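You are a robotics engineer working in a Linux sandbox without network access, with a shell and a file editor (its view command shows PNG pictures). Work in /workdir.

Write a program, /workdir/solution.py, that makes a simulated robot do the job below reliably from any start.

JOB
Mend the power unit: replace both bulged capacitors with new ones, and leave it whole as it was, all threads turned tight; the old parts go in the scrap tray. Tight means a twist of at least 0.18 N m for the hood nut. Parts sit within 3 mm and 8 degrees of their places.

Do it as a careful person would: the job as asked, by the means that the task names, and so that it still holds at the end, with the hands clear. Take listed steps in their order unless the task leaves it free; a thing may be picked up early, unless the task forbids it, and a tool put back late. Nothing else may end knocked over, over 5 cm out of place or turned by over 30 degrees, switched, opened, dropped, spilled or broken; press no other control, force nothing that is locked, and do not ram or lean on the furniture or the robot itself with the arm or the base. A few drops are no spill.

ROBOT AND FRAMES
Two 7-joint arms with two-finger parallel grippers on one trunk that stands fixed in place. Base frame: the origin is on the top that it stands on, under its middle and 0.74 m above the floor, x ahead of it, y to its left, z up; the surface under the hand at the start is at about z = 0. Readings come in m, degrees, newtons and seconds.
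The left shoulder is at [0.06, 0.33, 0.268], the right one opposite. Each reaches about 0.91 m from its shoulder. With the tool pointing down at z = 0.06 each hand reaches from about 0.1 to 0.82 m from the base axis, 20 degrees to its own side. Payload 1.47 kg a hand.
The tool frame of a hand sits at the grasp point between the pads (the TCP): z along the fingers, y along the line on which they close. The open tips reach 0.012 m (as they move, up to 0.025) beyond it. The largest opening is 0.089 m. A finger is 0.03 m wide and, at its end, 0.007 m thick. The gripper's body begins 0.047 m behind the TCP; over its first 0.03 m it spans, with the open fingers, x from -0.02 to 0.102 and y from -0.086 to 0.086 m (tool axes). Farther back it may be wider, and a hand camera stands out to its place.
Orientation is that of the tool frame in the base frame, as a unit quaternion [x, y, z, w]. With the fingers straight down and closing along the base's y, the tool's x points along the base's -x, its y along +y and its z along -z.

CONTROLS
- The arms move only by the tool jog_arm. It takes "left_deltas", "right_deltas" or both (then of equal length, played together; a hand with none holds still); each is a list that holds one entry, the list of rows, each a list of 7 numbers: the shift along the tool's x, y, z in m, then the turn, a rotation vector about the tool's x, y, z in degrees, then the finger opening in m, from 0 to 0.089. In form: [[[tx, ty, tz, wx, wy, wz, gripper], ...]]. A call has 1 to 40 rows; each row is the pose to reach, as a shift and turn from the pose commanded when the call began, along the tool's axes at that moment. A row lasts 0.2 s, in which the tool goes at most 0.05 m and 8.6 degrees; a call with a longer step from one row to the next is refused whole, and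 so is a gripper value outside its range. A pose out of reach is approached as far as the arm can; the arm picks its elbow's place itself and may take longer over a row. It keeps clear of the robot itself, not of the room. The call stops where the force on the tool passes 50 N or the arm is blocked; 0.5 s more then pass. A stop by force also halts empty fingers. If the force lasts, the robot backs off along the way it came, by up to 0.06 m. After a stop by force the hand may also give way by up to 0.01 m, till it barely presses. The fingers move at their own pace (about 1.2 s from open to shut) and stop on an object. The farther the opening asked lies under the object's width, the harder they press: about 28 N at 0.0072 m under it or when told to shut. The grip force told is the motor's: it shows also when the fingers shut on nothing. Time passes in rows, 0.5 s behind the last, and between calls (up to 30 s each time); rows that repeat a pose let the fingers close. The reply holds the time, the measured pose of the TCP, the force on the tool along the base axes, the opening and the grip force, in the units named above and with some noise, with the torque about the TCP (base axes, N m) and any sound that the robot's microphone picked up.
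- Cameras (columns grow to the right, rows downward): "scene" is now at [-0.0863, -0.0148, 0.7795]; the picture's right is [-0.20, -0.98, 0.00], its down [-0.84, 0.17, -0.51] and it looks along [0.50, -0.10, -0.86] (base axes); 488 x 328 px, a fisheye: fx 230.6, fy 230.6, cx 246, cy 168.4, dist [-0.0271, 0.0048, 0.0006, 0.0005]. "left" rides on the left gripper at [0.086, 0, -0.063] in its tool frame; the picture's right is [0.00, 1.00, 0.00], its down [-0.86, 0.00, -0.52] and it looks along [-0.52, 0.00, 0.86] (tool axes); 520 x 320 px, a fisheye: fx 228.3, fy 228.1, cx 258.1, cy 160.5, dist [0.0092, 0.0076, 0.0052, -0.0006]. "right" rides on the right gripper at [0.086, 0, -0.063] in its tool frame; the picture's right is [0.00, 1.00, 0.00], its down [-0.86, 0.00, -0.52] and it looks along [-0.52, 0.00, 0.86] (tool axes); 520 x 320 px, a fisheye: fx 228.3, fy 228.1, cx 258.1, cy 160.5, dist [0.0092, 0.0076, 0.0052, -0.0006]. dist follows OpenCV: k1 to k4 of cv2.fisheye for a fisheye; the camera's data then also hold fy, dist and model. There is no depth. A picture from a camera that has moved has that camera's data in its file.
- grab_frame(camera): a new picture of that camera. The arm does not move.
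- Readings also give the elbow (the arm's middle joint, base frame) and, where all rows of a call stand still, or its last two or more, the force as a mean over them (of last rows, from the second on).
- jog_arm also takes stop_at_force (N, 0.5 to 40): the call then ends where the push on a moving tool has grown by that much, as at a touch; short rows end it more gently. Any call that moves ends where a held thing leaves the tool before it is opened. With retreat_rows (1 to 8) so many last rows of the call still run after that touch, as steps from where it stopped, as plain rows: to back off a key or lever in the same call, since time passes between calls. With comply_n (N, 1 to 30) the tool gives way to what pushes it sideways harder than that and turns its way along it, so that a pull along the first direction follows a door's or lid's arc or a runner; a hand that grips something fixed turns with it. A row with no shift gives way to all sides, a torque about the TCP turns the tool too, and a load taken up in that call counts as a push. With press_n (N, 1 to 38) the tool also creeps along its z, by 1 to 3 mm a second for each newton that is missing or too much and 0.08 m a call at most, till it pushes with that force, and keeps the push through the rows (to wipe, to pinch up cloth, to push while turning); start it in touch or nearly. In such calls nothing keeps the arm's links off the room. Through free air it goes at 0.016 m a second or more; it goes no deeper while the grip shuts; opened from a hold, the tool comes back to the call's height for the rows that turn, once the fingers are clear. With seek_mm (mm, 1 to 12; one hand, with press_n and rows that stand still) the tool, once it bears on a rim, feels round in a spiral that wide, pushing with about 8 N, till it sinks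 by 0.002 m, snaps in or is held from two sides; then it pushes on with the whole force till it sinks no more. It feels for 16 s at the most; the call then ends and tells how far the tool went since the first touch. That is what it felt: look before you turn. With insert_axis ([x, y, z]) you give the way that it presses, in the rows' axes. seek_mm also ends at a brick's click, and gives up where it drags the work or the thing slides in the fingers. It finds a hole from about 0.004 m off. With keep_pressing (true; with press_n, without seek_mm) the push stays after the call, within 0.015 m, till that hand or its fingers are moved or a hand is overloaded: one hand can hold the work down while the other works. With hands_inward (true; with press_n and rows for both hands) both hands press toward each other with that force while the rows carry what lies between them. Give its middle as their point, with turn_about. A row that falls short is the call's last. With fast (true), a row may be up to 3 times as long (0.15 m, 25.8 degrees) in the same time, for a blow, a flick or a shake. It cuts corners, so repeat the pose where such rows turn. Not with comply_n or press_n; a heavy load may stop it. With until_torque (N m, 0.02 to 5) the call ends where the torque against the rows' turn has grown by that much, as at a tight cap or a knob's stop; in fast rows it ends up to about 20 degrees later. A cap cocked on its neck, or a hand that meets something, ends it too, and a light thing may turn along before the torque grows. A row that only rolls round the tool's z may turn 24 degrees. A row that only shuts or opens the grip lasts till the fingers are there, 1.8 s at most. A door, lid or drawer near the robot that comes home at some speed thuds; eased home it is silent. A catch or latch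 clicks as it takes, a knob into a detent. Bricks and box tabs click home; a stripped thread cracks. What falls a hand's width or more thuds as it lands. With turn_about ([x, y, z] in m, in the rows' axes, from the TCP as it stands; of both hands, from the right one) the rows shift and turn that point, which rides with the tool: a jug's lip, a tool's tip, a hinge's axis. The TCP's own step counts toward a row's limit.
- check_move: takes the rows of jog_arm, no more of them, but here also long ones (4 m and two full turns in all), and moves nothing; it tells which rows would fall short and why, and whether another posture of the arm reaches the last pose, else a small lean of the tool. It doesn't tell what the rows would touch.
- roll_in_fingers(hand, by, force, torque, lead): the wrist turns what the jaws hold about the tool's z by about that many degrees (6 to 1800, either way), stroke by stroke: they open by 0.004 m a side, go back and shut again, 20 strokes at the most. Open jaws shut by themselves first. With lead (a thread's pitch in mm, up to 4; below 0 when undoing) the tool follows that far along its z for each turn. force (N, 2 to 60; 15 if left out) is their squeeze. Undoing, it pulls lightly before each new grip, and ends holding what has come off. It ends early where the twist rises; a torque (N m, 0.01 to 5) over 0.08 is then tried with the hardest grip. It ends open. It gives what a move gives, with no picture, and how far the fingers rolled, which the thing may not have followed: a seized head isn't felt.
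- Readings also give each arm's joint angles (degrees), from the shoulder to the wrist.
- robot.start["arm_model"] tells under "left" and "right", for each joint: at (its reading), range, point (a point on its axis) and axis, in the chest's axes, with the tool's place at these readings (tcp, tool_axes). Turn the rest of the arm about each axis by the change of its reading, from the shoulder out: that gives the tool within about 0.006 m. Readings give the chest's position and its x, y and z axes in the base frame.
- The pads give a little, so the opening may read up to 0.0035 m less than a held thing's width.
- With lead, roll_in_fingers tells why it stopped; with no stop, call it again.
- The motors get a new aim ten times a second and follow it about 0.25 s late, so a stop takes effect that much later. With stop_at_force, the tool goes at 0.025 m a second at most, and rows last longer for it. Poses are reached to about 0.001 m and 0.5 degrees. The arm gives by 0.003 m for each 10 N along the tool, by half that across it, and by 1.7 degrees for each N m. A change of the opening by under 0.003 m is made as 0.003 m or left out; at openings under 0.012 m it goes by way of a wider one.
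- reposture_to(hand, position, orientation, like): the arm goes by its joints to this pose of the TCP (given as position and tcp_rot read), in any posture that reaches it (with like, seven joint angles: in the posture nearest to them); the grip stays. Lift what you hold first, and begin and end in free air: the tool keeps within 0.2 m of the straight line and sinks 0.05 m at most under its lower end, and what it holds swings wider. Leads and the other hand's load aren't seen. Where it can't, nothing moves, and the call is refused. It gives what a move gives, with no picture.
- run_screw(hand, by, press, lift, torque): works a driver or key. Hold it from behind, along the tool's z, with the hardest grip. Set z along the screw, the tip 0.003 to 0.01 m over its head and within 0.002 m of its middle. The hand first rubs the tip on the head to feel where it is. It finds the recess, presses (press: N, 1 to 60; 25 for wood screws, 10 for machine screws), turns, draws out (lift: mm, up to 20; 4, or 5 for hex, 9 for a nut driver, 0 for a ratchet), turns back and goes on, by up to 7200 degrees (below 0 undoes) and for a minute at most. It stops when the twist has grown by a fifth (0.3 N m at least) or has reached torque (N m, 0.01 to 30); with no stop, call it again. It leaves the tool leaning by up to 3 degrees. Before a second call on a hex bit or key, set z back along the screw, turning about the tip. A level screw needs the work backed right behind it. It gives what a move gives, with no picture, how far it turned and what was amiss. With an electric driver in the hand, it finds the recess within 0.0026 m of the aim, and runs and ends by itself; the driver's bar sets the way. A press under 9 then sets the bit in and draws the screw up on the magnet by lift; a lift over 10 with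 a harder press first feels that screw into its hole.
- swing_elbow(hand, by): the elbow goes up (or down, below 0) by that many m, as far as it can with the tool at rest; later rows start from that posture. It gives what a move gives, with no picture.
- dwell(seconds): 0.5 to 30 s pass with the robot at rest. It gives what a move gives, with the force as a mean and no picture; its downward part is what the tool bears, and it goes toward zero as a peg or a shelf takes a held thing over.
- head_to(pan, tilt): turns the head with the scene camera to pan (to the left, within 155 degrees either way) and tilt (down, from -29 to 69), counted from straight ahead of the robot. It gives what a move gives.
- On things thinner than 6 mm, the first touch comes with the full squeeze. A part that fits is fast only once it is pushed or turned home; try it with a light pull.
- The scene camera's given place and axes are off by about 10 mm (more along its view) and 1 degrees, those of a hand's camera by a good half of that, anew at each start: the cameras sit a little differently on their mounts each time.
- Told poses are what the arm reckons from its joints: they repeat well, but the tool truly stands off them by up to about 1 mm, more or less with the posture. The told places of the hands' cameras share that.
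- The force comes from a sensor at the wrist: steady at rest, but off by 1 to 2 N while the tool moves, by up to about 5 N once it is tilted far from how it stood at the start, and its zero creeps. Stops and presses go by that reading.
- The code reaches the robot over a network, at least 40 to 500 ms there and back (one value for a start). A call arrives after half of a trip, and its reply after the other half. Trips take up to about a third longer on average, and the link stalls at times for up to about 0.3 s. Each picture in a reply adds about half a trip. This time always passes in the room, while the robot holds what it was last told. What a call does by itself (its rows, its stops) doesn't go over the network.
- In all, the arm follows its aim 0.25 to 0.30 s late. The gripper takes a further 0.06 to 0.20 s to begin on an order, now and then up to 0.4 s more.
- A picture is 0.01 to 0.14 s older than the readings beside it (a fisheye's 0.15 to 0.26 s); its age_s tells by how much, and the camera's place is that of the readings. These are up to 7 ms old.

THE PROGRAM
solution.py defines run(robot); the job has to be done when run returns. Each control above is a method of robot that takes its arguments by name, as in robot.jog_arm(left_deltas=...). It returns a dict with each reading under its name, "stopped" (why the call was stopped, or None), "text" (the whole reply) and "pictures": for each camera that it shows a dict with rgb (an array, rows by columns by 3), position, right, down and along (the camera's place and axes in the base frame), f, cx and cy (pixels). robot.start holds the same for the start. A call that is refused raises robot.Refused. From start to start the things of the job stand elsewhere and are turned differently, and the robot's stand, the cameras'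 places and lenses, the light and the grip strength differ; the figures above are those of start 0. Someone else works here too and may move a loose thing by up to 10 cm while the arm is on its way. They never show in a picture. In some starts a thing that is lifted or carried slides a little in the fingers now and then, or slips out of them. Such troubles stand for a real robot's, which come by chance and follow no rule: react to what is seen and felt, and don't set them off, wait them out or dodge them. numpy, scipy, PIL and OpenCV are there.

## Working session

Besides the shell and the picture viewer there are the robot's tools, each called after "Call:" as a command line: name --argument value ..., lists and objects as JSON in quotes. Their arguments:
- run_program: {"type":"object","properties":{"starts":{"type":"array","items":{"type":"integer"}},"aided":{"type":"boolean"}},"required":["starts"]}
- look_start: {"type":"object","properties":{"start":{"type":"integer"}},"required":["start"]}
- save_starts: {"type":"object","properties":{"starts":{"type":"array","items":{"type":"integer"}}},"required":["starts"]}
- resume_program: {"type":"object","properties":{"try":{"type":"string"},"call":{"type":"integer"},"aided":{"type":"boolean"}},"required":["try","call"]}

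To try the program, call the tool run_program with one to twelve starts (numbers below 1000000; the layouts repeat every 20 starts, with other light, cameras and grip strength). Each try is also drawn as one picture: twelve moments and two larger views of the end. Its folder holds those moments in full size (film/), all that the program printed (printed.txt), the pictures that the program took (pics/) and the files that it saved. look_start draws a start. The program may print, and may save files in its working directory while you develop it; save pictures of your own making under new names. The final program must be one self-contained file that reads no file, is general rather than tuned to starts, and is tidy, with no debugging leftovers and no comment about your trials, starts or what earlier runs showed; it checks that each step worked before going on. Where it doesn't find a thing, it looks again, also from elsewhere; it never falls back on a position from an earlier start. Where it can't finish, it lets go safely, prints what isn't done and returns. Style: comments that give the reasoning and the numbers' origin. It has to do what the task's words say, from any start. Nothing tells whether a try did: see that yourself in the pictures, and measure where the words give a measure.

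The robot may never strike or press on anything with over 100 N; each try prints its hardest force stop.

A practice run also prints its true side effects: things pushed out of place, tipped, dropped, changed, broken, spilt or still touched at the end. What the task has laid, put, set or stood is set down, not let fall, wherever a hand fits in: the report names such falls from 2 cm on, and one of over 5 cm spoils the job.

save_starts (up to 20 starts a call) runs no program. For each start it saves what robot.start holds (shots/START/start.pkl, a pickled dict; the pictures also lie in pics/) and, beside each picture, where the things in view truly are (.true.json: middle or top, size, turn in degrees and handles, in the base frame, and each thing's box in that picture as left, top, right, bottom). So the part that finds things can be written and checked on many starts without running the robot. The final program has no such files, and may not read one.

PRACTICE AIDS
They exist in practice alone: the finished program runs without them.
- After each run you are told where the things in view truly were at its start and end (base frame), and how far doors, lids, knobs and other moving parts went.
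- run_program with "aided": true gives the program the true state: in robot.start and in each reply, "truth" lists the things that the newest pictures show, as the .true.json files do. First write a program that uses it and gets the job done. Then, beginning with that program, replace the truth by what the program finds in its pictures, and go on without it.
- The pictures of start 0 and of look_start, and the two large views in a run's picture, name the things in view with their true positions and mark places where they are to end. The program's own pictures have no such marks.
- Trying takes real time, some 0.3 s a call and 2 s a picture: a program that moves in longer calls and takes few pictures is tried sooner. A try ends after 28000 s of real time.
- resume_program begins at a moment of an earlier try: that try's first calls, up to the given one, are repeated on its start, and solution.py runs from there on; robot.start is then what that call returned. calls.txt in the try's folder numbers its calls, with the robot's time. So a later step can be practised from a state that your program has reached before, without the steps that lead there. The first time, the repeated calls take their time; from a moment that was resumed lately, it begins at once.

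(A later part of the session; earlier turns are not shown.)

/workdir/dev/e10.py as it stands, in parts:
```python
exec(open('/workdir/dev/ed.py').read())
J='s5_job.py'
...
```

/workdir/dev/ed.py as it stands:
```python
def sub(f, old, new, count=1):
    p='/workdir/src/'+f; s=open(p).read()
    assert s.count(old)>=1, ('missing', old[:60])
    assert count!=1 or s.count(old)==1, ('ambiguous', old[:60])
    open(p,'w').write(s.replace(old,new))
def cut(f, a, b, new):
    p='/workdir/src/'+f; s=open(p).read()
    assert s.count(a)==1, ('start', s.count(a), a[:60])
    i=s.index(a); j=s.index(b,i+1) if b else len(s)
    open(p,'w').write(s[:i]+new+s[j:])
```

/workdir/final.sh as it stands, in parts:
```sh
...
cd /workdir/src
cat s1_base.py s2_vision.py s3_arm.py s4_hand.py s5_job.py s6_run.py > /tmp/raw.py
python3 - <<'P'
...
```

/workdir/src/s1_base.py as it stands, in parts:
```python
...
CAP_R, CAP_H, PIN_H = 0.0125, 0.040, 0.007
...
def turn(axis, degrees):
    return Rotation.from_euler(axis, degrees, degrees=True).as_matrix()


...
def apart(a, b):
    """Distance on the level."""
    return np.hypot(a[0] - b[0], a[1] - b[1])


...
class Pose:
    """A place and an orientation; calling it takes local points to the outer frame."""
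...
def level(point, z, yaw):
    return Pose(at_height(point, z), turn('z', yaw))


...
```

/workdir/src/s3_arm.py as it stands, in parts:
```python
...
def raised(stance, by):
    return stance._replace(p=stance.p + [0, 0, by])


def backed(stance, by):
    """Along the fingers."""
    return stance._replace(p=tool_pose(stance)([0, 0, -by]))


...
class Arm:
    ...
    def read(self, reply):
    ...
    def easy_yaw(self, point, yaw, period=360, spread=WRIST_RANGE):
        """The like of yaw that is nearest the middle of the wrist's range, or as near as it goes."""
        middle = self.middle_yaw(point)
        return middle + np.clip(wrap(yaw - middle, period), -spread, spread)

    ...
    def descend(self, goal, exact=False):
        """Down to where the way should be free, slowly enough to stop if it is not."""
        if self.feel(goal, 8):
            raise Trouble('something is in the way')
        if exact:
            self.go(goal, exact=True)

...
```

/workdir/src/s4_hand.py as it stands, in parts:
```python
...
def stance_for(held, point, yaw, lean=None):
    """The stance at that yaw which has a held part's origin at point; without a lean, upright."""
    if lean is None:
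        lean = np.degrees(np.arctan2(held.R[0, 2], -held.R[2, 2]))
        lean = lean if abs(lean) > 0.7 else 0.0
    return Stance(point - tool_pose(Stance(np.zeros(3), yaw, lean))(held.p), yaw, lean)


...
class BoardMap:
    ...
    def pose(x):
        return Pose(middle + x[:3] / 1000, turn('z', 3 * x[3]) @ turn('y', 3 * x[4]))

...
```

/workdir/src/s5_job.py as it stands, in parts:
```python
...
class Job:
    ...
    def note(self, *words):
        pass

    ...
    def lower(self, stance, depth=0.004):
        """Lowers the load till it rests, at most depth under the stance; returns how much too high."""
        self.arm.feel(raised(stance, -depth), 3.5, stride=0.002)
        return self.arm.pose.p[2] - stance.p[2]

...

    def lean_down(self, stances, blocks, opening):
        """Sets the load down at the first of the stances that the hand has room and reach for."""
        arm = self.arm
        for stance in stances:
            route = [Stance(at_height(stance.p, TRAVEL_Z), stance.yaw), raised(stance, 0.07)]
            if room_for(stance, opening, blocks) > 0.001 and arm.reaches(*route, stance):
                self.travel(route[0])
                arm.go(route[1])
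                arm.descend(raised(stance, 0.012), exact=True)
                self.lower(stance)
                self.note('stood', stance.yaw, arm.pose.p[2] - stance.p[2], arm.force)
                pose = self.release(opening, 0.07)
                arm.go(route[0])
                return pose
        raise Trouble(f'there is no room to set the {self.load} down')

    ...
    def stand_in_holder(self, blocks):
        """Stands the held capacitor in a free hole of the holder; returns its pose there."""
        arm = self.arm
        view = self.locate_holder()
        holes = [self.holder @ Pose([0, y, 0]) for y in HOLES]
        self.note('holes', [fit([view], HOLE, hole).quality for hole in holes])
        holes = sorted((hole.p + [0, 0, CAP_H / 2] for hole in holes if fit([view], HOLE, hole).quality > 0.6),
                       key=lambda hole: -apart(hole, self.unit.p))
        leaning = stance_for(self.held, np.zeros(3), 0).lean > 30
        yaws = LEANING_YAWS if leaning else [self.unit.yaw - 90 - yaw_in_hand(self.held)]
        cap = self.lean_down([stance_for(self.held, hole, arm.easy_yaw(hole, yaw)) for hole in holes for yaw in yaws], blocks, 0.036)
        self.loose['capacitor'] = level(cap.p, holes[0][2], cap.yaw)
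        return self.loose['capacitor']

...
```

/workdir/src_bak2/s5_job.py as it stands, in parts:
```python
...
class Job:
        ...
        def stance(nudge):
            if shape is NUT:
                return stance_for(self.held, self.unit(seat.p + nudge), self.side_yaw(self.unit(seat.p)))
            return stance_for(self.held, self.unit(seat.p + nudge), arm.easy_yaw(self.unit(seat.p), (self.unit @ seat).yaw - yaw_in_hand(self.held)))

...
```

```bash
cd /workdir; grep -h "^\* stood" runs/0{2[0-9],30}_start*/log.txt | awk '{print $4}' | sort -g | awk '{printf "%s ", $1}' | fold -w 200; echo; grep "^\* stood" runs/0{2[0-9],30}_start*/log.txt | awk '$4>0.0035'
```

```text
-0.0023 -0.001244 -0.001063 -0.0008165 -0.0007709 -0.000717 -0.0005733 -0.0005695 -0.0005479 -0.0005368 -0.0005069 -0.0004835 -0.000461 -0.0004587 -0.0004115 -0.0003838 -0.0003813 -0.0003782 -0.000360
8 -0.0003406 -0.0003304 -0.0003067 -0.0002954 -0.0002705 -0.0002674 -0.0002537 -0.0002339 -0.0002019 -0.0001951 -0.000164 -0.0001327 -8.894e-05 -8.043e-05 -5.898e-05 -4.282e-05 -2.102e-05 -1.076e-05 -
9.805e-06 2.292e-05 3.389e-05 3.571e-05 4.031e-05 5.15e-05 9.662e-05 0.0001055 0.0001281 0.0001345 0.000137 0.0001606 0.0001714 0.0001928 0.0002074 0.0002252 0.0002272 0.0002339 0.0002361 0.0002583 0.
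0002894 0.0003005 0.0003008 0.0003146 0.0003188 0.0003197 0.0003227 0.0003491 0.000362 0.0003706 0.0003952 0.0004223 0.0004329 0.0004595 0.0004774 0.0004777 0.0005202 0.0005231 0.0005293 0.0005378 0.0
005438 0.0006079 0.0006165 0.000639 0.0006762 0.0007449 0.0007949 0.0007956 0.0008134 0.0008268 0.000859 0.001037 0.001037 0.001134 0.001255 0.001603 0.001667 0.001744 0.002009 0.002022 0.002475 0.003
083 0.003164 0.0033 0.0044 0.0046 0.0047 0.0047 0.0047 0.0048 0.0049 0.005 0.0052 0.0052 0.005473 0.005526 0.005705 0.005822 0.006136 0.006756 0.00726 0.007676 0.008742 0.011 
runs/024_start123/log.txt:* stood 150.00 0.008742 [ 0.4 -0.3 -0.1]
runs/024_start123/log.txt:* stood 150.00 0.005473 [ 0.3 -0.3 -0.2]
runs/024_start132/log.txt:* stood 150.00 0.005705 [-0.3 -1.   0.5]
runs/024_start132/log.txt:* stood 150.00 0.00726 [-0.1 -0.6  0.4]
runs/024_start136/log.txt:* stood 150.00 0.011 [-0.7 -0.1  1.1]
runs/026_start140/log.txt:* stood 150.00 0.007676 [-1.9  1.1  1.2]
runs/027_start161/log.txt:* stood 90.00 0.0047 [0.  0.7 1.1]
runs/027_start161/log.txt:* stood 90.00 0.0049 [ 0.5 -0.1 -0.5]
runs/027_start162/log.txt:* stood 90.00 0.0052 [ 0.8 -0.4  0.9]
runs/027_start162/log.txt:* stood 90.00 0.0048 [0.6 0.  0.1]
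runs/027_start162/log.txt:* stood 90.00 0.0044 [ 0.   0.2 -0.3]
runs/027_start162/log.txt:* stood 90.00 0.0047 [ 0.4 -0.3 -0.3]
runs/027_start163/log.txt:* stood 90.00 0.0052 [0.  1.1 0.2]
runs/027_start163/log.txt:* stood 90.00 0.0047 [0.7 0.8 0.1]
runs/027_start165/log.txt:* stood 90.00 0.0046 [2.3 0.4 0.1]
runs/027_start165/log.txt:* stood 90.00 0.005 [1.8 0.4 0.5]
runs/028_start160/log.txt:* stood 150.00 0.006136 [-1.   0.7  0.2]
runs/028_start166/log.txt:* stood 150.00 0.006756 [-1.8 -2.  -2.5]
runs/028_start167/log.txt:* stood 150.00 0.005526 [-0.7 -0.3  0.5]
runs/030_start181/log.txt:* stood 150.00 0.005822 [-0.8  2.6  2.5]
```

```bash
cd /workdir; for r in 030_start181 028_start160 028_start166 028_start167 026_start140 024_start132; do echo "#### $r"; awk '/^\* stood/ && $4>0.0035 {n=NR} {L[NR]=$0} END{for(i=n-9;i<=n+16;i++) print L[i]}' runs/$r/log.txt | grep -v ' pic$' | sed 's/ q=\[[^]]*\]//; s/left joints allow.*//' | cut -c1-190; done
```

```text
#### 030_start181
* locate holder 0.80 [ 318.94 -174.62   24.  ] -0.12 [-0. -0.  1.]
* holes (-0.21, 0.98)
  [287] check every row is in reach
  [288] t=583.5 l10  p=[ 303.7 -131.   135.2] yaw=-209.9 lean=-0.0 F=[-0.2, -0.2, -0.7] Tz=0.01 w=0.0245  
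  [289] t=586.3 l10  p=[ 303.4 -131.1  126.7] yaw=-210.1 lean=69.9 F=[-0.6, 2.7, 1.8] Tz=-0.25 w=0.0245  
  [290] t=589.3 l12 {'stop_at_force': 8} p=[ 304.1 -130.7   68.4] yaw=-210.1 lean=69.9 F=[-0.8, 2.7, 1.8] Tz=-0.23 w=0.0245  
  [291] t=590.3 l2  p=[ 304.1 -130.6   68.6] yaw=-210.1 lean=69.9 F=[-0.8, 2.6, 1.7] Tz=-0.22 w=0.0245  
  [292] t=592.0 l8 {'stop_at_force': 3.5} p=[ 303.5 -131.2   62.2] yaw=-210.1 lean=69.9 F=[-0.8, 2.6, 2.5] Tz=-0.23 w=0.0245 STOP stopped in row 5 (left hand): the force on the tool changed 
* stood 150.00 0.005822 [-0.8  2.6  2.5]
  [293] t=593.2 l1  p=[ 303.5 -131.2   62.1] yaw=-210.1 lean=69.9 F=[-0.8, 2.7, 2.1] Tz=-0.23 w=0.0355  
  [294] t=594.4 l3  p=[ 303.3 -130.4  132.7] yaw=-210.0 lean=70.0 F=[-0.6, 2.8, 2.0] Tz=-0.25 w=0.0355  
  [295] t=597.0 l10  p=[ 303.4 -131.   134.6] yaw=-210.0 lean=-0.1 F=[-0.2, 0.0, -0.2] Tz=0.01 w=0.0355  
  [296] t=602.3 l23  p=[ 318.4 -140.2  135.2] yaw=-34.2 lean=-0.1 F=[-0.2, 0.0, -0.1] Tz=0.01 w=0.0355  
  [297] t=604.1 l6 {'stop_at_force': 8} p=[ 318.6 -140.1  105.8] yaw=-34.2 lean=-0.1 F=[-0.2, -0.1, -0.1] Tz=0.02 w=0.0355  
* standing 0.12 [ 320.23 -139.79   44.  ] 141.36 135.00
install cap: the capacitor is no longer where it was seen
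  [299] t=605.3 l2  p=[ 318.3 -139.9  135.7] yaw=-34.1 lean=-0.2 F=[-0.2, -0.1, -0.4] Tz=0.01 w=0.0355  
  [300] t=609.3 l17  p=[378.4  -0.3 220.7] yaw=89.8 lean=0.2 F=[-0.2, -0.1, -0.3] Tz=0.01 w=0.0355  
  [301] t=610.5 l {'hand': 'left', 'position': [0.3791431730352137, 2.771208444383305e-05, 0.22], 'orientation': [0.7072956233404338, -0.7069178885864096, 0.0, 0.0], 'like': [45.955769910555
  [302] t=611.9 l4  p=[390.6  34.8 155. ] yaw=-265.1 lean=-0.1 F=[-0.2, -0.1, -0.1] Tz=0.01 w=0.0355  
* sight 0.79 [ 0.07 -0.11  0.  ] -0.01365
  [304] t=614.3 l8  p=[ 396.8 -221.   134.8] yaw=-269.9 lean=0.0 F=[0.0, -0.2, -0.2] Tz=0.01 w=0.0355  
#### 028_start160
* locate holder 0.79 [ 318.61 -124.31   24.  ] -0.24 [0. 0. 1.]
* holes (0.13, 0.98)
  [197] check every row is in reach
  [198] t=476.4 l10  p=[304.2 -81.1 135. ] yaw=-210.1 lean=-0.1 F=[-0.5, 0.5, -0.7] Tz=-0.02 w=0.0244  
  [199] t=479.1 l10  p=[303.7 -81.  131.9] yaw=-209.9 lean=70.0 F=[-0.2, 0.4, -0.3] Tz=-0.05 w=0.0244  
  [200] t=482.3 l12 {'stop_at_force': 8} p=[304.1 -80.9  74. ] yaw=-210.0 lean=70.1 F=[0.0, 0.3, -0.6] Tz=-0.04 w=0.0244  
  [201] t=483.4 l2  p=[304.1 -80.8  73.8] yaw=-209.9 lean=70.0 F=[0.1, 0.4, -0.5] Tz=-0.05 w=0.0244  
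  [202] t=485.2 l8 {'stop_at_force': 3.5} p=[303.8 -80.8  67.8] yaw=-209.9 lean=70.0 F=[-1.0, 0.7, 0.2] Tz=-0.05 w=0.0244 STOP stopped in row 5 (left hand): the force on the tool changed by 
* stood 150.00 0.006136 [-1.   0.7  0.2]
  [203] t=486.5 l1  p=[304.1 -80.9  67.9] yaw=-209.9 lean=70.0 F=[-0.4, 0.7, 0.1] Tz=-0.07 w=0.0356  
  [204] t=488.0 l3  p=[304.3 -81.6 137.7] yaw=-209.9 lean=70.0 F=[-0.3, 0.5, 0.2] Tz=-0.05 w=0.0356  
  [205] t=490.8 l10  p=[304.3 -81.6 135.7] yaw=-209.9 lean=0.1 F=[-0.2, 0.4, -0.1] Tz=-0.01 w=0.0356  
  [206] t=495.5 l20  p=[318.3 -89.6 134.9] yaw=-2.4 lean=-0.1 F=[0.1, 0.9, 0.3] Tz=-0.01 w=0.0356  
  [207] t=497.4 l6 {'stop_at_force': 8} p=[318.9 -89.3 105.9] yaw=-2.3 lean=-0.1 F=[0.1, 0.2, 0.4] Tz=0.0 w=0.0356  
* standing 0.65 [320.53 -90.6   44.  ] -177.23 -177.00
  [209] t=499.0 l2  p=[320.9 -90.9  96.2] yaw=2.9 lean=-0.1 F=[0.1, 0.7, 0.1] Tz=-0.01 w=0.0356  
  [210] t=500.1 l2  p=[320.8 -90.9  96.3] yaw=2.7 lean=-0.1 F=[-0.1, 0.7, 0.4] Tz=-0.01 w=0.0356  
  [211] t=502.1 l6 {'stop_at_force': 7} p=[320.5 -90.5  65.8] yaw=2.9 lean=-0.1 F=[-0.2, 0.6, -0.1] Tz=-0.01 w=0.0356  
  [212] t=503.6 l1  p=[320.5 -90.7  66.1] yaw=2.9 lean=-0.1 F=[0.0, 0.7, 0.2] Tz=-0.02 w=0.0248  
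* held 0.98 [ 0.39  0.17 22.1 ] -178.66 was [ 0.01  0.   22.1 ] 179.91 free 0.98 [ 0.02 -0.02 22.39] [0.09 0.67] 
  [214] t=507.9 l15  p=[398.8  79.  155.1] yaw=88.8 lean=0.0 F=[0.0, 0.5, 0.0] Tz=-0.02 w=0.0248  
  [215] t=509.8 l6 {'stop_at_force': 8} p=[398.9  79.1 127.8] yaw=88.7 lean=0.0 F=[-0.2, 0.7, -0.4] Tz=-0.01 w=0.0248  
  [216] t=512.6 l10 {'stop_at_force': 8} p=[398.5  79.3  81.3] yaw=88.7 lean=0.0 F=[-0.1, 0.5, -0.2] Tz=-0.01 w=0.0248  
#### 028_start166
* locate holder 0.98 [269.13 -24.8   24.  ] -0.05288 [0. 0. 1.]
* holes (0.98, 0.95)
  [333] check every row is in reach
  [334] t=757.5 l10  p=[253.8 -50.9 135.5] yaw=-210.2 lean=-0.1 F=[0.6, -0.4, -1.4] Tz=0.03 w=0.0244  
  [335] t=760.2 l10  p=[253.8 -50.9 125.8] yaw=-210.1 lean=70.0 F=[-1.5, -2.2, -2.8] Tz=0.41 w=0.0244  
  [336] t=763.3 l12 {'stop_at_force': 8} p=[254.  -51.1  68.2] yaw=-210.1 lean=70.0 F=[-1.0, -2.5, -2.0] Tz=0.4 w=0.0244  
  [337] t=764.4 l2  p=[253.9 -51.   68. ] yaw=-210.1 lean=70.0 F=[-1.2, -2.4, -2.1] Tz=0.4 w=0.0244  
  [338] t=766.1 l8 {'stop_at_force': 3.5} p=[254.  -50.7  62.8] yaw=-210.1 lean=70.0 F=[-1.8, -2.0, -2.5] Tz=0.38 w=0.0244 STOP stopped in row 5 (left hand): the force on the tool changed by
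* stood 150.00 0.006756 [-1.8 -2.  -2.5]
  [339] t=767.4 l1  p=[254.  -50.7  62.8] yaw=-210.1 lean=70.0 F=[-1.5, -2.3, -2.2] Tz=0.4 w=0.0357  
  [340] t=768.7 l3  p=[253.9 -50.7 132.6] yaw=-210.1 lean=70.0 F=[-1.2, -2.5, -2.1] Tz=0.41 w=0.0357  
  [341] t=771.4 l10  p=[253.8 -50.5 134.8] yaw=-210.0 lean=0.1 F=[0.4, -0.1, -1.0] Tz=0.02 w=0.0357  
  [342] t=776.7 l23  p=[269.5 -60.1 135.4] yaw=-31.3 lean=0.0 F=[-0.1, -0.4, -1.2] Tz=0.03 w=0.0357  
  [343] t=778.6 l6 {'stop_at_force': 8} p=[269.  -58.9 105.7] yaw=-31.2 lean=0.2 F=[0.3, -0.6, -1.3] Tz=0.04 w=0.0357  
* standing 0.76 [271.24 -60.94  44.  ] 139.09 138.00
  [345] t=780.0 l2  p=[270.8 -60.3  96. ] yaw=-34.0 lean=0.1 F=[0.5, -0.3, -1.1] Tz=0.03 w=0.0357  
  [346] t=781.1 l2  p=[270.9 -61.3  96.1] yaw=-33.9 lean=0.1 F=[0.4, -0.5, -1.0] Tz=0.03 w=0.0357  
  [347] t=783.0 l6 {'stop_at_force': 7} p=[271.  -61.5  66.5] yaw=-34.0 lean=0.0 F=[0.4, -0.5, -0.7] Tz=0.04 w=0.0357  
  [348] t=784.3 l1  p=[271.2 -61.5  65.6] yaw=-34.0 lean=0.0 F=[0.5, -0.4, -0.9] Tz=0.03 w=0.0249  
* held 0.97 [ 0.6   0.09 21.6 ] 172.70 was [ 0.27  0.   21.6 ] 173.05 free 0.98 [ 0.26  0.03 21.84] [ 0.02 -0.18] 
  [350] t=789.3 l20  p=[349.7 267.1 155. ] yaw=-262.8 lean=-0.0 F=[0.7, -0.7, -1.3] Tz=0.02 w=0.0249  
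  [351] t=791.2 l6 {'stop_at_force': 8} p=[349.5 267.2 126.9] yaw=-262.9 lean=-0.0 F=[0.4, -0.2, -1.3] Tz=0.03 w=0.0249  
  [352] t=793.9 l10 {'stop_at_force': 8} p=[349.5 267.   80.2] yaw=-262.9 lean=-0.0 F=[0.4, 0.1, -1.3] Tz=0.03 w=0.0249  
#### 028_start167
* locate holder 0.98 [ 318.47 -124.88   24.  ] -0.11 [0. 0. 1.]
* holes (0.98, 0.98)
  [236] check every row is in reach
  [237] t=483.1 l10  p=[ 303.5 -151.3  135.1] yaw=-210.1 lean=-0.0 F=[0.2, 0.2, 0.1] Tz=0.01 w=0.0245  
  [238] t=485.7 l10  p=[ 303.5 -151.4  125.9] yaw=-210.0 lean=70.2 F=[-0.6, -0.4, 0.6] Tz=0.09 w=0.0245  
  [239] t=488.7 l12 {'stop_at_force': 8} p=[ 303.5 -151.    68. ] yaw=-210.1 lean=70.2 F=[-0.5, -0.3, 0.7] Tz=0.09 w=0.0245  
  [240] t=489.7 l2  p=[ 303.3 -151.1   68.3] yaw=-210.0 lean=70.2 F=[-0.4, -0.3, 0.7] Tz=0.08 w=0.0245  
  [241] t=491.4 l8 {'stop_at_force': 3.5} p=[ 303.4 -151.2   62. ] yaw=-210.0 lean=70.2 F=[-0.7, -0.3, 0.5] Tz=0.09 w=0.0245 STOP stopped in row 6 (left hand): the force on the tool changed 
* stood 150.00 0.005526 [-0.7 -0.3  0.5]
  [242] t=492.4 l1  p=[ 303.4 -151.1   62. ] yaw=-210.0 lean=70.2 F=[-0.8, -0.2, 0.8] Tz=0.09 w=0.0355  
  [243] t=493.6 l3  p=[ 302.9 -151.2  132.1] yaw=-210.1 lean=70.2 F=[-0.5, -0.3, 0.6] Tz=0.08 w=0.0355  
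  [244] t=496.2 l10  p=[ 303.  -151.6  135.3] yaw=-209.9 lean=0.3 F=[0.3, 0.1, 0.0] Tz=0.01 w=0.0355  
  [245] t=499.1 l11  p=[ 318.7 -160.   134.7] yaw=-126.0 lean=0.0 F=[-0.2, -0.1, 0.0] Tz=0.0 w=0.0355  
  [246] t=501.0 l6 {'stop_at_force': 8} p=[ 318.3 -160.1  105.5] yaw=-126.0 lean=0.0 F=[0.0, 0.1, 0.3] Tz=0.0 w=0.0355  
* standing 0.71 [ 321.19 -161.24   44.  ] 116.79 117.00
  [248] t=503.2 l7  p=[ 321.1 -161.1  134.5] yaw=-88.4 lean=0.1 F=[0.0, 0.3, 0.2] Tz=0.01 w=0.0355  
  [249] t=505.0 l6 {'stop_at_force': 8} p=[ 321.1 -161.1  105.3] yaw=-88.5 lean=0.1 F=[-0.1, 0.5, -0.1] Tz=0.01 w=0.0355  
* standing 0.77 [ 320.95 -161.36   44.  ] 147.68 129.00
  [251] t=508.8 l15  p=[ 320.9 -161.8  135.4] yaw=-26.8 lean=0.2 F=[0.3, 0.2, 0.1] Tz=0.0 w=0.0355  
  [252] t=510.6 l6 {'stop_at_force': 8} p=[ 321.1 -161.9  105.8] yaw=-26.7 lean=0.1 F=[0.1, 0.2, 0.2] Tz=0.0 w=0.0355  
* standing 0.80 [ 320.97 -161.39   44.  ] -92.41 -108.00
  [254] t=512.9 l7  p=[ 321.  -161.4  134.9] yaw=87.7 lean=0.2 F=[0.2, 0.0, 0.2] Tz=0.0 w=0.0355  
#### 026_start140
* locate holder 0.97 [ 319.41 -125.76   24.  ] -0.08189 [-0. -0.  1.]
* holes (0.98, 0.98)
  [273] check every row is in reach
  [274] t=692.8 l10  p=[ 304.2 -152.   134.6] yaw=-210.1 lean=0.0 F=[-0.3, 0.6, -0.6] Tz=0.01 w=0.0244  
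  [275] t=695.7 l10  p=[ 304.  -151.7  126.4] yaw=-210.0 lean=70.2 F=[-1.5, 0.9, 0.1] Tz=0.01 w=0.0244  
  [276] t=699.0 l12 {'stop_at_force': 8} p=[ 304.  -151.9   67.8] yaw=-210.0 lean=70.1 F=[-1.6, 0.8, 0.0] Tz=0.04 w=0.0244  
  [277] t=700.3 l2  p=[ 303.9 -152.    68.1] yaw=-210.0 lean=70.1 F=[-1.4, 1.1, 0.1] Tz=-0.01 w=0.0244  
  [278] t=701.8 l2  p=[ 303.9 -152.    68.1] yaw=-210.0 lean=70.1 F=[-1.6, 0.9, 0.0] Tz=0.01 w=0.0244  
  [279] t=703.6 l8 {'stop_at_force': 3.5} p=[ 303.6 -151.7   64. ] yaw=-210.0 lean=70.2 F=[-1.9, 1.1, 1.2] Tz=0.05 w=0.0244 STOP stopped in row 5 (left hand): the force on the tool changed b
* stood 150.00 0.007676 [-1.9  1.1  1.2]
  [280] t=705.1 l1  p=[ 303.6 -151.7   64. ] yaw=-210.0 lean=70.2 F=[-1.6, 0.8, 0.4] Tz=0.04 w=0.0356  
  [281] t=706.5 l3  p=[ 303.7 -151.7  134.1] yaw=-210.0 lean=70.2 F=[-1.5, 0.9, 0.1] Tz=0.01 w=0.0356  
  [282] t=709.5 l10  p=[ 303.4 -151.4  134.4] yaw=-210.0 lean=-0.1 F=[-0.4, 0.4, -0.2] Tz=0.0 w=0.0356  
  [283] t=714.9 l23  p=[ 319.4 -160.6  134.4] yaw=-34.6 lean=0.0 F=[-0.5, 0.6, -0.5] Tz=0.01 w=0.0356  
  [284] t=717.1 l6 {'stop_at_force': 8} p=[ 319.3 -160.5  104.9] yaw=-34.4 lean=0.1 F=[-1.0, 0.1, -0.4] Tz=0.02 w=0.0356  
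* standing 0.13 [ 323.29 -161.7    44.  ] -140.39 -132.00
install cap: the capacitor is no longer where it was seen
  [286] t=719.0 l2  p=[ 318.9 -160.9  135.1] yaw=-34.4 lean=0.0 F=[-0.5, 0.6, -0.4] Tz=0.0 w=0.0356  
  [287] t=723.2 l17  p=[379.6  50.  219.7] yaw=-270.0 lean=0.1 F=[-0.6, 0.3, -0.3] Tz=0.02 w=0.0356  
  [288] t=724.7 l {'hand': 'left', 'position': [0.3794357674927753, 0.04960821469735273, 0.22000000000000006], 'orientation': [-0.706855792605898, 0.7073576807100403, 0.0, 0.0], 'like': [41.
  [289] t=726.4 l4  p=[399.1  79.8 155. ] yaw=90.0 lean=0.0 F=[-0.8, 0.6, -0.3] Tz=0.01 w=0.0356  
* sight 0.78 [0.21 0.22 0.  ] 0.01934
  [291] t=729.4 l8  p=[ 405.1 -149.1  134.9] yaw=90.0 lean=0.0 F=[-0.3, 0.6, -0.6] Tz=0.02 w=0.0356  
#### 024_start132
* locate holder 0.98 [268.84 -75.03  24.  ] 0.06407
* holes (0.98, 0.98)
  [339] check every row is in reach
  [340] t=663.2 l10  p=[ 254.4 -101.5  134.9] yaw=-210.3 lean=-0.1 F=[0.0, -0.4, 0.3] Tz=0.0 w=0.0248  
  [341] t=665.8 l10  p=[ 253.2 -101.8  126.7] yaw=-210.2 lean=70.0 F=[-0.3, -0.7, 0.1] Tz=0.1 w=0.0248  
  [342] t=668.7 l12 {'stop_at_force': 8} p=[ 254.5 -102.1   68.7] yaw=-210.0 lean=70.0 F=[-0.3, -0.7, 0.2] Tz=0.1 w=0.0248  
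  [343] t=669.7 l2  p=[ 254.6 -102.    68.8] yaw=-210.0 lean=70.0 F=[-0.3, -0.8, 0.2] Tz=0.11 w=0.0248  
  [344] t=670.7 l2  p=[ 253.5 -101.9   68.8] yaw=-210.0 lean=70.0 F=[-0.1, -0.7, 0.3] Tz=0.09 w=0.0248  
  [345] t=673.0 l8 {'stop_at_force': 3.5} p=[ 252.8 -100.4   63.8] yaw=-210.1 lean=69.6 F=[-0.1, -0.6, 0.4] Tz=0.08 w=0.0248 STOP stopped in row 3 (left hand): the force on the tool changed 
* stood 150.00 0.00726 [-0.1 -0.6  0.4]
  [346] t=674.0 l1  p=[ 253.6 -101.5   63.7] yaw=-210.2 lean=70.1 F=[-0.4, -0.8, 0.8] Tz=0.12 w=0.0357  
  [347] t=675.2 l3  p=[ 253.5 -101.6  133.1] yaw=-210.2 lean=70.1 F=[-0.1, -0.8, 0.3] Tz=0.09 w=0.0357  
  [348] t=677.8 l10  p=[ 253.7 -101.7  135. ] yaw=-210.1 lean=0.3 F=[0.2, -0.8, 0.4] Tz=0.0 w=0.0357  
  [349] t=678.7 l2  p=[ 267.1 -108.4  134.8] yaw=-209.2 lean=0.3 F=[0.0, -0.7, 0.5] Tz=0.0 w=0.0357  
  [350] t=680.5 l6 {'stop_at_force': 8} p=[ 267.  -108.5  105.7] yaw=-209.2 lean=0.3 F=[-0.1, -0.9, 0.5] Tz=0.0 w=0.0357  
* standing 0.92 [ 268.7 -110.3   44. ] -115.64 -105.00
  [352] t=683.9 l13  p=[ 268.8 -110.   135. ] yaw=64.2 lean=0.2 F=[-0.4, -0.7, 0.4] Tz=0.01 w=0.0357  
  [353] t=685.6 l6 {'stop_at_force': 8} p=[ 268.4 -110.2  105.8] yaw=64.3 lean=0.2 F=[-0.3, -0.3, 0.6] Tz=0.01 w=0.0357  
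* standing 0.87 [ 268.55 -110.37   44.  ] -137.10 -144.00
  [355] t=687.0 l3  p=[ 267.8 -110.3  134.9] yaw=42.8 lean=-0.0 F=[-0.4, -0.6, 0.3] Tz=0.01 w=0.0357  
  [356] t=688.8 l6 {'stop_at_force': 8} p=[ 268.2 -110.4  105.6] yaw=42.9 lean=-0.1 F=[-0.1, -0.6, 0.3] Tz=0.01 w=0.0357  
* standing 0.87 [ 268.59 -110.38   44.  ] -137.59 -141.00
  [358] t=690.0 l2  p=[ 268.2 -110.5   95.4] yaw=42.5 lean=-0.0 F=[-0.3, -0.5, 0.7] Tz=0.0 w=0.0357  
```

```bash
cd /workdir; python3 - <<'P'
exec(open('/workdir/dev/ed.py').read())
sub('s5_job.py','''    def lean_down(self, stances, blocks, opening):
        """Sets the load down at the first of the stances that the hand has room and reach for."""
''','''    def lean_down(self, stances, blocks, opening, slides=(0,)):
        """Sets the load down at the first of the stances that the hand has room and reach for.

        slides: how far it may have slid towards the fingertips, tried in turn till it sinks fully."""
''')
sub('s5_job.py','''                arm.descend(raised(stance, 0.012), exact=True)
                self.lower(stance)
                self.note('stood', stance.yaw, arm.pose.p[2] - stance.p[2], arm.force)
''','''                for goal in [backed(stance, slide) for slide in slides]:
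                    arm.descend(raised(goal, 0.012), exact=True)
                    high = self.lower(goal)
                    self.note('stood', stance.yaw, high, arm.force)
                    if high < PIN_H / 2:
                        break
''')
sub('s5_job.py','''        cap = self.lean_down([stance_for(self.held, hole, arm.easy_yaw(hole, yaw)) for hole in holes for yaw in yaws], blocks, 0.036)
        self.loose['capacitor'] = level(cap.p, holes[0][2], cap.yaw)
''','''        stances = [stance_for(self.held, hole, arm.easy_yaw(hole, yaw)) for hole in holes for yaw in yaws]
        cap = self.lean_down(stances, blocks, 0.036, (0, 0.003, 0.006, 0))      # the hole allows 2 mm either way
        self.loose['capacitor'] = Pose(min(holes, key=lambda hole: apart(hole, cap.p)), turn('z', cap.yaw))
''')
P
grep -n "standing\|no longer\|^==\|^\* cap\|guesses" runs/030_start190/log.txt | cut -c1-220 | tail -30; grep -c "no longer where" runs/0{24,26,28,29,30}_start*/log.txt | grep -v ':0'; sed -n '/^def stripe_heading/,/^def /p' src/s2_vision.py
```

```text
2:== 0 clear the right arm away 0
4:== 1 find the unit 3.9
20:== 2 take the left nut off 28.0
46:== 3 take the right nut off 124.7
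73:== 4 take the hood off 216.1
96:== 5 take the clamp bar off 253.2
117:== 6 tell the bulged capacitors 285.2
159:== 9 fit 339.8
169:* guesses ((0.89, 103, [263. -65.  20.], False), (0.53, 16, [288. -91.  21.], False), (0.52, 9, [335. -51.  27.], False))
176:* cap 0.91 [262.38 -66.22  20.5 ] [-0.94  0.34  0.  ] -109.61 False
205:* standing 0.63 [319.57 -89.99  44.  ] 140.56 141.00
304:* guesses ((0.65, 20, [318. -86.  29.], False), (0.52, 12, [430. -32.  21.], False), (0.50, 11, [381. -32.  20.], False), (0.47, 8, [347. -30.  21.], False))
309:* cap 0.84 [318.45 -90.5   45.48] [-0.01 -0.01  1.  ] -23.17 False
313:* standing 0.88 [318.29 -90.72  44.  ] -177.93 -165.00
317:* standing 0.61 [318.29 -90.48  44.  ] 142.21 141.00
318:install cap: the capacitor is no longer where it was seen
331:* guesses ((0.52, 14, [373. -32.  21.], False), (0.52, 13, [415. -32.  20.], False), (0.50, 10, [343. -31.  21.], False))
338:* cap 0.40 [351.64 -32.65  20.5 ] [-1.    0.03  0.  ] -91.71 False
345:* cap 0.54 [381.82 -33.32  20.5 ] [ 1.   -0.03  0.  ] -91.69 False
352:* cap 0.44 [428.46 -14.18  20.5 ] [-1.    0.06 -0.  ] -93.19 True
355:* guesses ((0.56, 16, [328. -96.  21.], None), (0.46, 5, [ 327. -174.   28.], None))
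360:* cap 0.79 [318.24 -90.53  44.54] [-0.   -0.01  1.  ] -47.47 False
364:* standing 0.88 [318.3  -90.65  44.  ] -179.15 -165.00
368:* standing 0.60 [318.39 -90.3   44.  ] 140.38 141.00
369:install cap: the capacitor is no longer where it was seen
384:* guesses ((0.53, 13, [412. -32.  21.], False), (0.50, 11, [378. -31.  20.], False), (0.48, 9, [344. -30.  21.], False), (0.48, 7, [318. -86.  28.], False), (0.47, 5, [ 385. -114.   28.], None))
389:* cap 0.84 [318.22 -90.37  44.89] [-0.01 -0.01  1.  ] -28.54 False
393:* standing 0.87 [318.16 -90.62  44.  ] 154.81 -165.00
397:* standing 0.74 [318.21 -90.51  44.  ] 140.04 138.00
runs/024_start123/log.txt:1
runs/024_start124/log.txt:2
runs/024_start131/log.txt:2
runs/024_start139/log.txt:1
runs/026_start140/log.txt:1
runs/026_start146/log.txt:1
runs/026_start149/log.txt:1
runs/026_start150/log.txt:1
runs/030_start181/log.txt:1
runs/030_start190/log.txt:2
def stripe_heading(views, cap):
    """Which way a standing capacitor's stripe faces; if no view shows it, away from them all."""
    ring = circle(CAP_R, 0, count=120)
    skin = cap.p + ring + np.linspace(-0.012, 0.012, 5)[:, None, None] * cap.R[:, 2]
    votes = np.zeros(len(ring))
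    for view in views:
        sight = view.eye.p - skin
        facing = view.shows(skin) & ((sight * ring).sum(-1) > 0.15 * CAP_R * np.linalg.norm(sight, axis=-1))
        if facing.any():
            # The stripe is over twice as bright as the body, which is most of what is seen.
            bright = view.colours(skin).min(-1)
            votes += (facing * np.clip(bright / (np.percentile(bright[facing], 25) + 5) - 1.5, -0.5, 0.5)).sum(0)
    angles = heading(ring.T)
    gaps = np.abs(wrap(angles[:, None] - angles))
    return angles[np.argmax(((gaps < STRIPE) + 0.02 * (1 - gaps / 180)) @ votes)]


def covered(view, place, half_x, half_y):
```

```bash
cd /workdir; sed -n 308,319p runs/030_start190/log.txt | sed 's/ q=\[[^]]*\]//; s/left joints allow.*//' | cut -c1-170; sed -n 389,400p runs/030_start190/log.txt | sed 's/ q=\[[^]]*\]//; s/left joints allow.*//' | cut -c1-170; cat dev/pv.py; cat dev/vis1.py | head -60
```

```text
  [236] t=565.4 pic
* cap 0.84 [318.45 -90.5   45.48] [-0.01 -0.01  1.  ] -23.17 False
  [237] t=573.7 l4  p=[318.7 -90.6 135.3] yaw=90.0 lean=0.0 F=[-0.2, 0.5, 0.1] Tz=-0.03 w=0.0374  
  [238] t=575.8 l6 {'stop_at_force': 8} p=[318.7 -90.6 108. ] yaw=90.0 lean=0.0 F=[0.0, 0.2, 0.0] Tz=-0.02 w=0.0374  
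  [239] t=575.8 pic
* standing 0.88 [318.29 -90.72  44.  ] -177.93 -165.00
  [240] t=578.4 l6  p=[319.  -90.6 135.7] yaw=1.9 lean=0.1 F=[-0.1, 0.3, 0.2] Tz=-0.03 w=0.0374  
  [241] t=580.4 l6 {'stop_at_force': 8} p=[318.7 -90.3 106.6] yaw=1.9 lean=0.2 F=[-0.2, 0.3, 0.1] Tz=-0.02 w=0.0374  
  [242] t=580.4 pic
* standing 0.61 [318.29 -90.48  44.  ] 142.21 141.00
install cap: the capacitor is no longer where it was seen
  [243] t=582.2 l2  p=[318.6 -90.3 136.2] yaw=1.9 lean=0.1 F=[0.0, 0.3, -0.3] Tz=-0.03 w=0.0374  
* cap 0.84 [318.22 -90.37  44.89] [-0.01 -0.01  1.  ] -28.54 False
  [291] t=692.9 l4  p=[318.1 -90.3 134.7] yaw=-269.9 lean=-0.0 F=[0.1, 0.4, 0.2] Tz=-0.03 w=0.0374  
  [292] t=695.0 l6 {'stop_at_force': 8} p=[318.4 -90.5 107.4] yaw=-269.9 lean=-0.0 F=[0.1, 0.3, 0.2] Tz=-0.01 w=0.0374  
  [293] t=695.0 pic
* standing 0.87 [318.16 -90.62  44.  ] 154.81 -165.00
  [294] t=697.7 l7  p=[318.4 -91.  134.6] yaw=-25.2 lean=-0.1 F=[0.0, -0.4, -0.4] Tz=-0.03 w=0.0374  
  [295] t=699.8 l6 {'stop_at_force': 8} p=[318.4 -90.2 105.8] yaw=-25.1 lean=-0.1 F=[-0.1, 0.4, 0.3] Tz=-0.02 w=0.0374  
  [296] t=699.8 pic
* standing 0.74 [318.21 -90.51  44.  ] 140.04 138.00
  [297] t=701.6 l2  p=[318.  -91.   96.4] yaw=-33.1 lean=0.0 F=[-0.1, 0.1, 0.2] Tz=-0.02 w=0.0374  
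  [298] t=702.9 l2  p=[318.6 -89.8  95.3] yaw=-33.0 lean=0.0 F=[0.0, 0.0, 0.2] Tz=-0.01 w=0.0374  
  [299] t=704.9 l6 {'stop_at_force': 7} p=[318.4 -90.6  65.2] yaw=-33.0 lean=0.0 F=[0.2, 0.6, 0.3] Tz=-0.01 w=0.0374  
# usage: pv.py run n1 n2 ...   (picture numbers = call numbers) -> view/a.png
exec(open('/workdir/dev/vis1.py').read())
ims=[]
for a in sys.argv[1:]:
    if 'start' in a: V=runviews(a); continue
    n=max(k for k in V if k<=int(a)); ims.append(full(V[n],None,None,1.25)); cv2.putText(ims[-1],str(n),(5,20),0,0.6,(255,255,0),2)
save('a',grid(ims,2))
import pickle, glob, json, time, sys
exec(open('/workdir/src/s1_base.py').read()); exec(open('/workdir/src/s2_vision.py').read())
def save(name, im): cv2.imwrite('/workdir/view/'+name+'.png', np.clip(im,0,255).astype(np.uint8)[...,::-1])
def shots(d): return [pickle.load(open(f,'rb')) for f in sorted(glob.glob(f'/workdir/runs/{d}/shot_*.pkl'))]
_a=np.arctan2(0.5175,0.8557)
M0=Pose([0.086,0,-0.063],np.array([[0,-np.cos(_a),-np.sin(_a)],[1,0,0],[0,-np.sin(_a),np.cos(_a)]]))
def campose(p):
    u,_,vt=np.linalg.svd(np.column_stack([p['right'],p['down'],p['along']])); return Pose(p['position'],u@vt)
def mkview(s,mount=M0):
    t=campose(s['pic'])@M0.inverse()
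    if 'p' in s: t.p=np.array(s['p'])
    return View(s['pic'],t,mount,0.089)
def load(f):
    j=json.load(open(f.replace('.png','.json'))); j['rgb']=cv2.imread(f)[...,::-1].copy(); return dict(pic=j)
def draw(view,shape,pose,sc=4,half=50,im=None,size=None):
    c=view.pixels(pose.p); 
    if size: sc=size/(2*half)
    Mx=np.array([[-sc,0,sc*(half+c[0])],[0,-sc,sc*(half+c[1])]])
    n=int(2*half*sc)
    im=cv2.warpAffine(255*(view.rgb/255)**0.7,Mx,(n,n),flags=cv2.INTER_CUBIC)
    im=np.clip(im,0,255).astype(np.uint8)
    for a,b in view.pixels(pose(shape.edges(pose.local(view.eye.p))))@Mx[:,:2].T+Mx[:,2]:
        m=(a+b)/2; cv2.circle(im,tuple(int(v*16) for v in m),16,(0,255,0),-1,cv2.LINE_AA,4)
    return im
def grid(ims,cols):
    h=max(i.shape[0] for i in ims); w=max(i.shape[1] for i in ims)
    ims=[np.pad(i,((0,h-i.shape[0]),(0,w-i.shape[1]),(0,0))) for i in ims]; ims+=[ims[0]*0]*(-len(ims)%cols)
    return np.vstack([np.hstack(ims[i:i+cols]) for i in range(0,len(ims),cols)])
def tr(s,name): return [t for t in s['truth'] if t['name']==name and 'centre' in t]
for _f in ('s3_arm','s4_hand','s5_job'): exec(open(f'/workdir/src/{_f}.py').read())
np.set_printoptions(suppress=True, linewidth=200, precision=2)
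def runviews(run):
    vs=pickle.load(open(f'/workdir/runs/{run}/views.pkl','rb'))
    fs=sorted(glob.glob(f'/workdir/runs/{run}/pics/*_left.png'),key=lambda f:int(f.split('/')[-1].split('_')[0]))
    fs=[f for f in fs if not f.endswith('/000_left.png')]
    pics=[load(f)['pic'] for f in fs]
    out={}; k=0
    for v in vs:
        t=Pose(*v['tool']); e=t(M0.p)
        while k<len(pics) and np.linalg.norm(np.array(pics[k]['position'])-e)>0.004: k+=1
        if k>=len(pics): break
        w=View(pics[k],t,Pose(*v['mount']),v['w']); w.truth=v['truth']; w.unit=v['unit'] and Pose(*v['unit']); w.file=fs[k]; w.w=v['w']; out[v['n']]=w; k+=1
    return out
def fakejob(v,hood_on=True):
    j=Job.__new__(Job); j.unit=v.unit; j.site=v.unit; j.loose={} if hood_on else {"hood":Pose()}; j.mount=v.tool.inverse()@v.eye; j.tray=j.holder=None; j.filled=set(SOCKETS); j.note=lambda *a:print('   *',*a); return j
import re
def notes(run, key):
    """(n of last picture, line) for notes starting with key"""
    n=0; out=[]
    for l in open(f'/workdir/runs/{run}/log.txt'):
        m=re.match(r'\s*\[(\d+)\] t=\S+ pic',l)
        if m: n=int(m.group(1))
        if l.startswith(key): out.append((n,l.strip()))
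    return out
def step_views(run,k):
    on=False; out=[]
    for l in open(f'/workdir/runs/{run}/log.txt'):
        if l.startswith('== '): on=l.split()[1]==str(k)
        m=re.match(r'\s*\[(\d+)\] t=\S+ pic',l)
        if m and on: out.append(int(m.group(1)))
```

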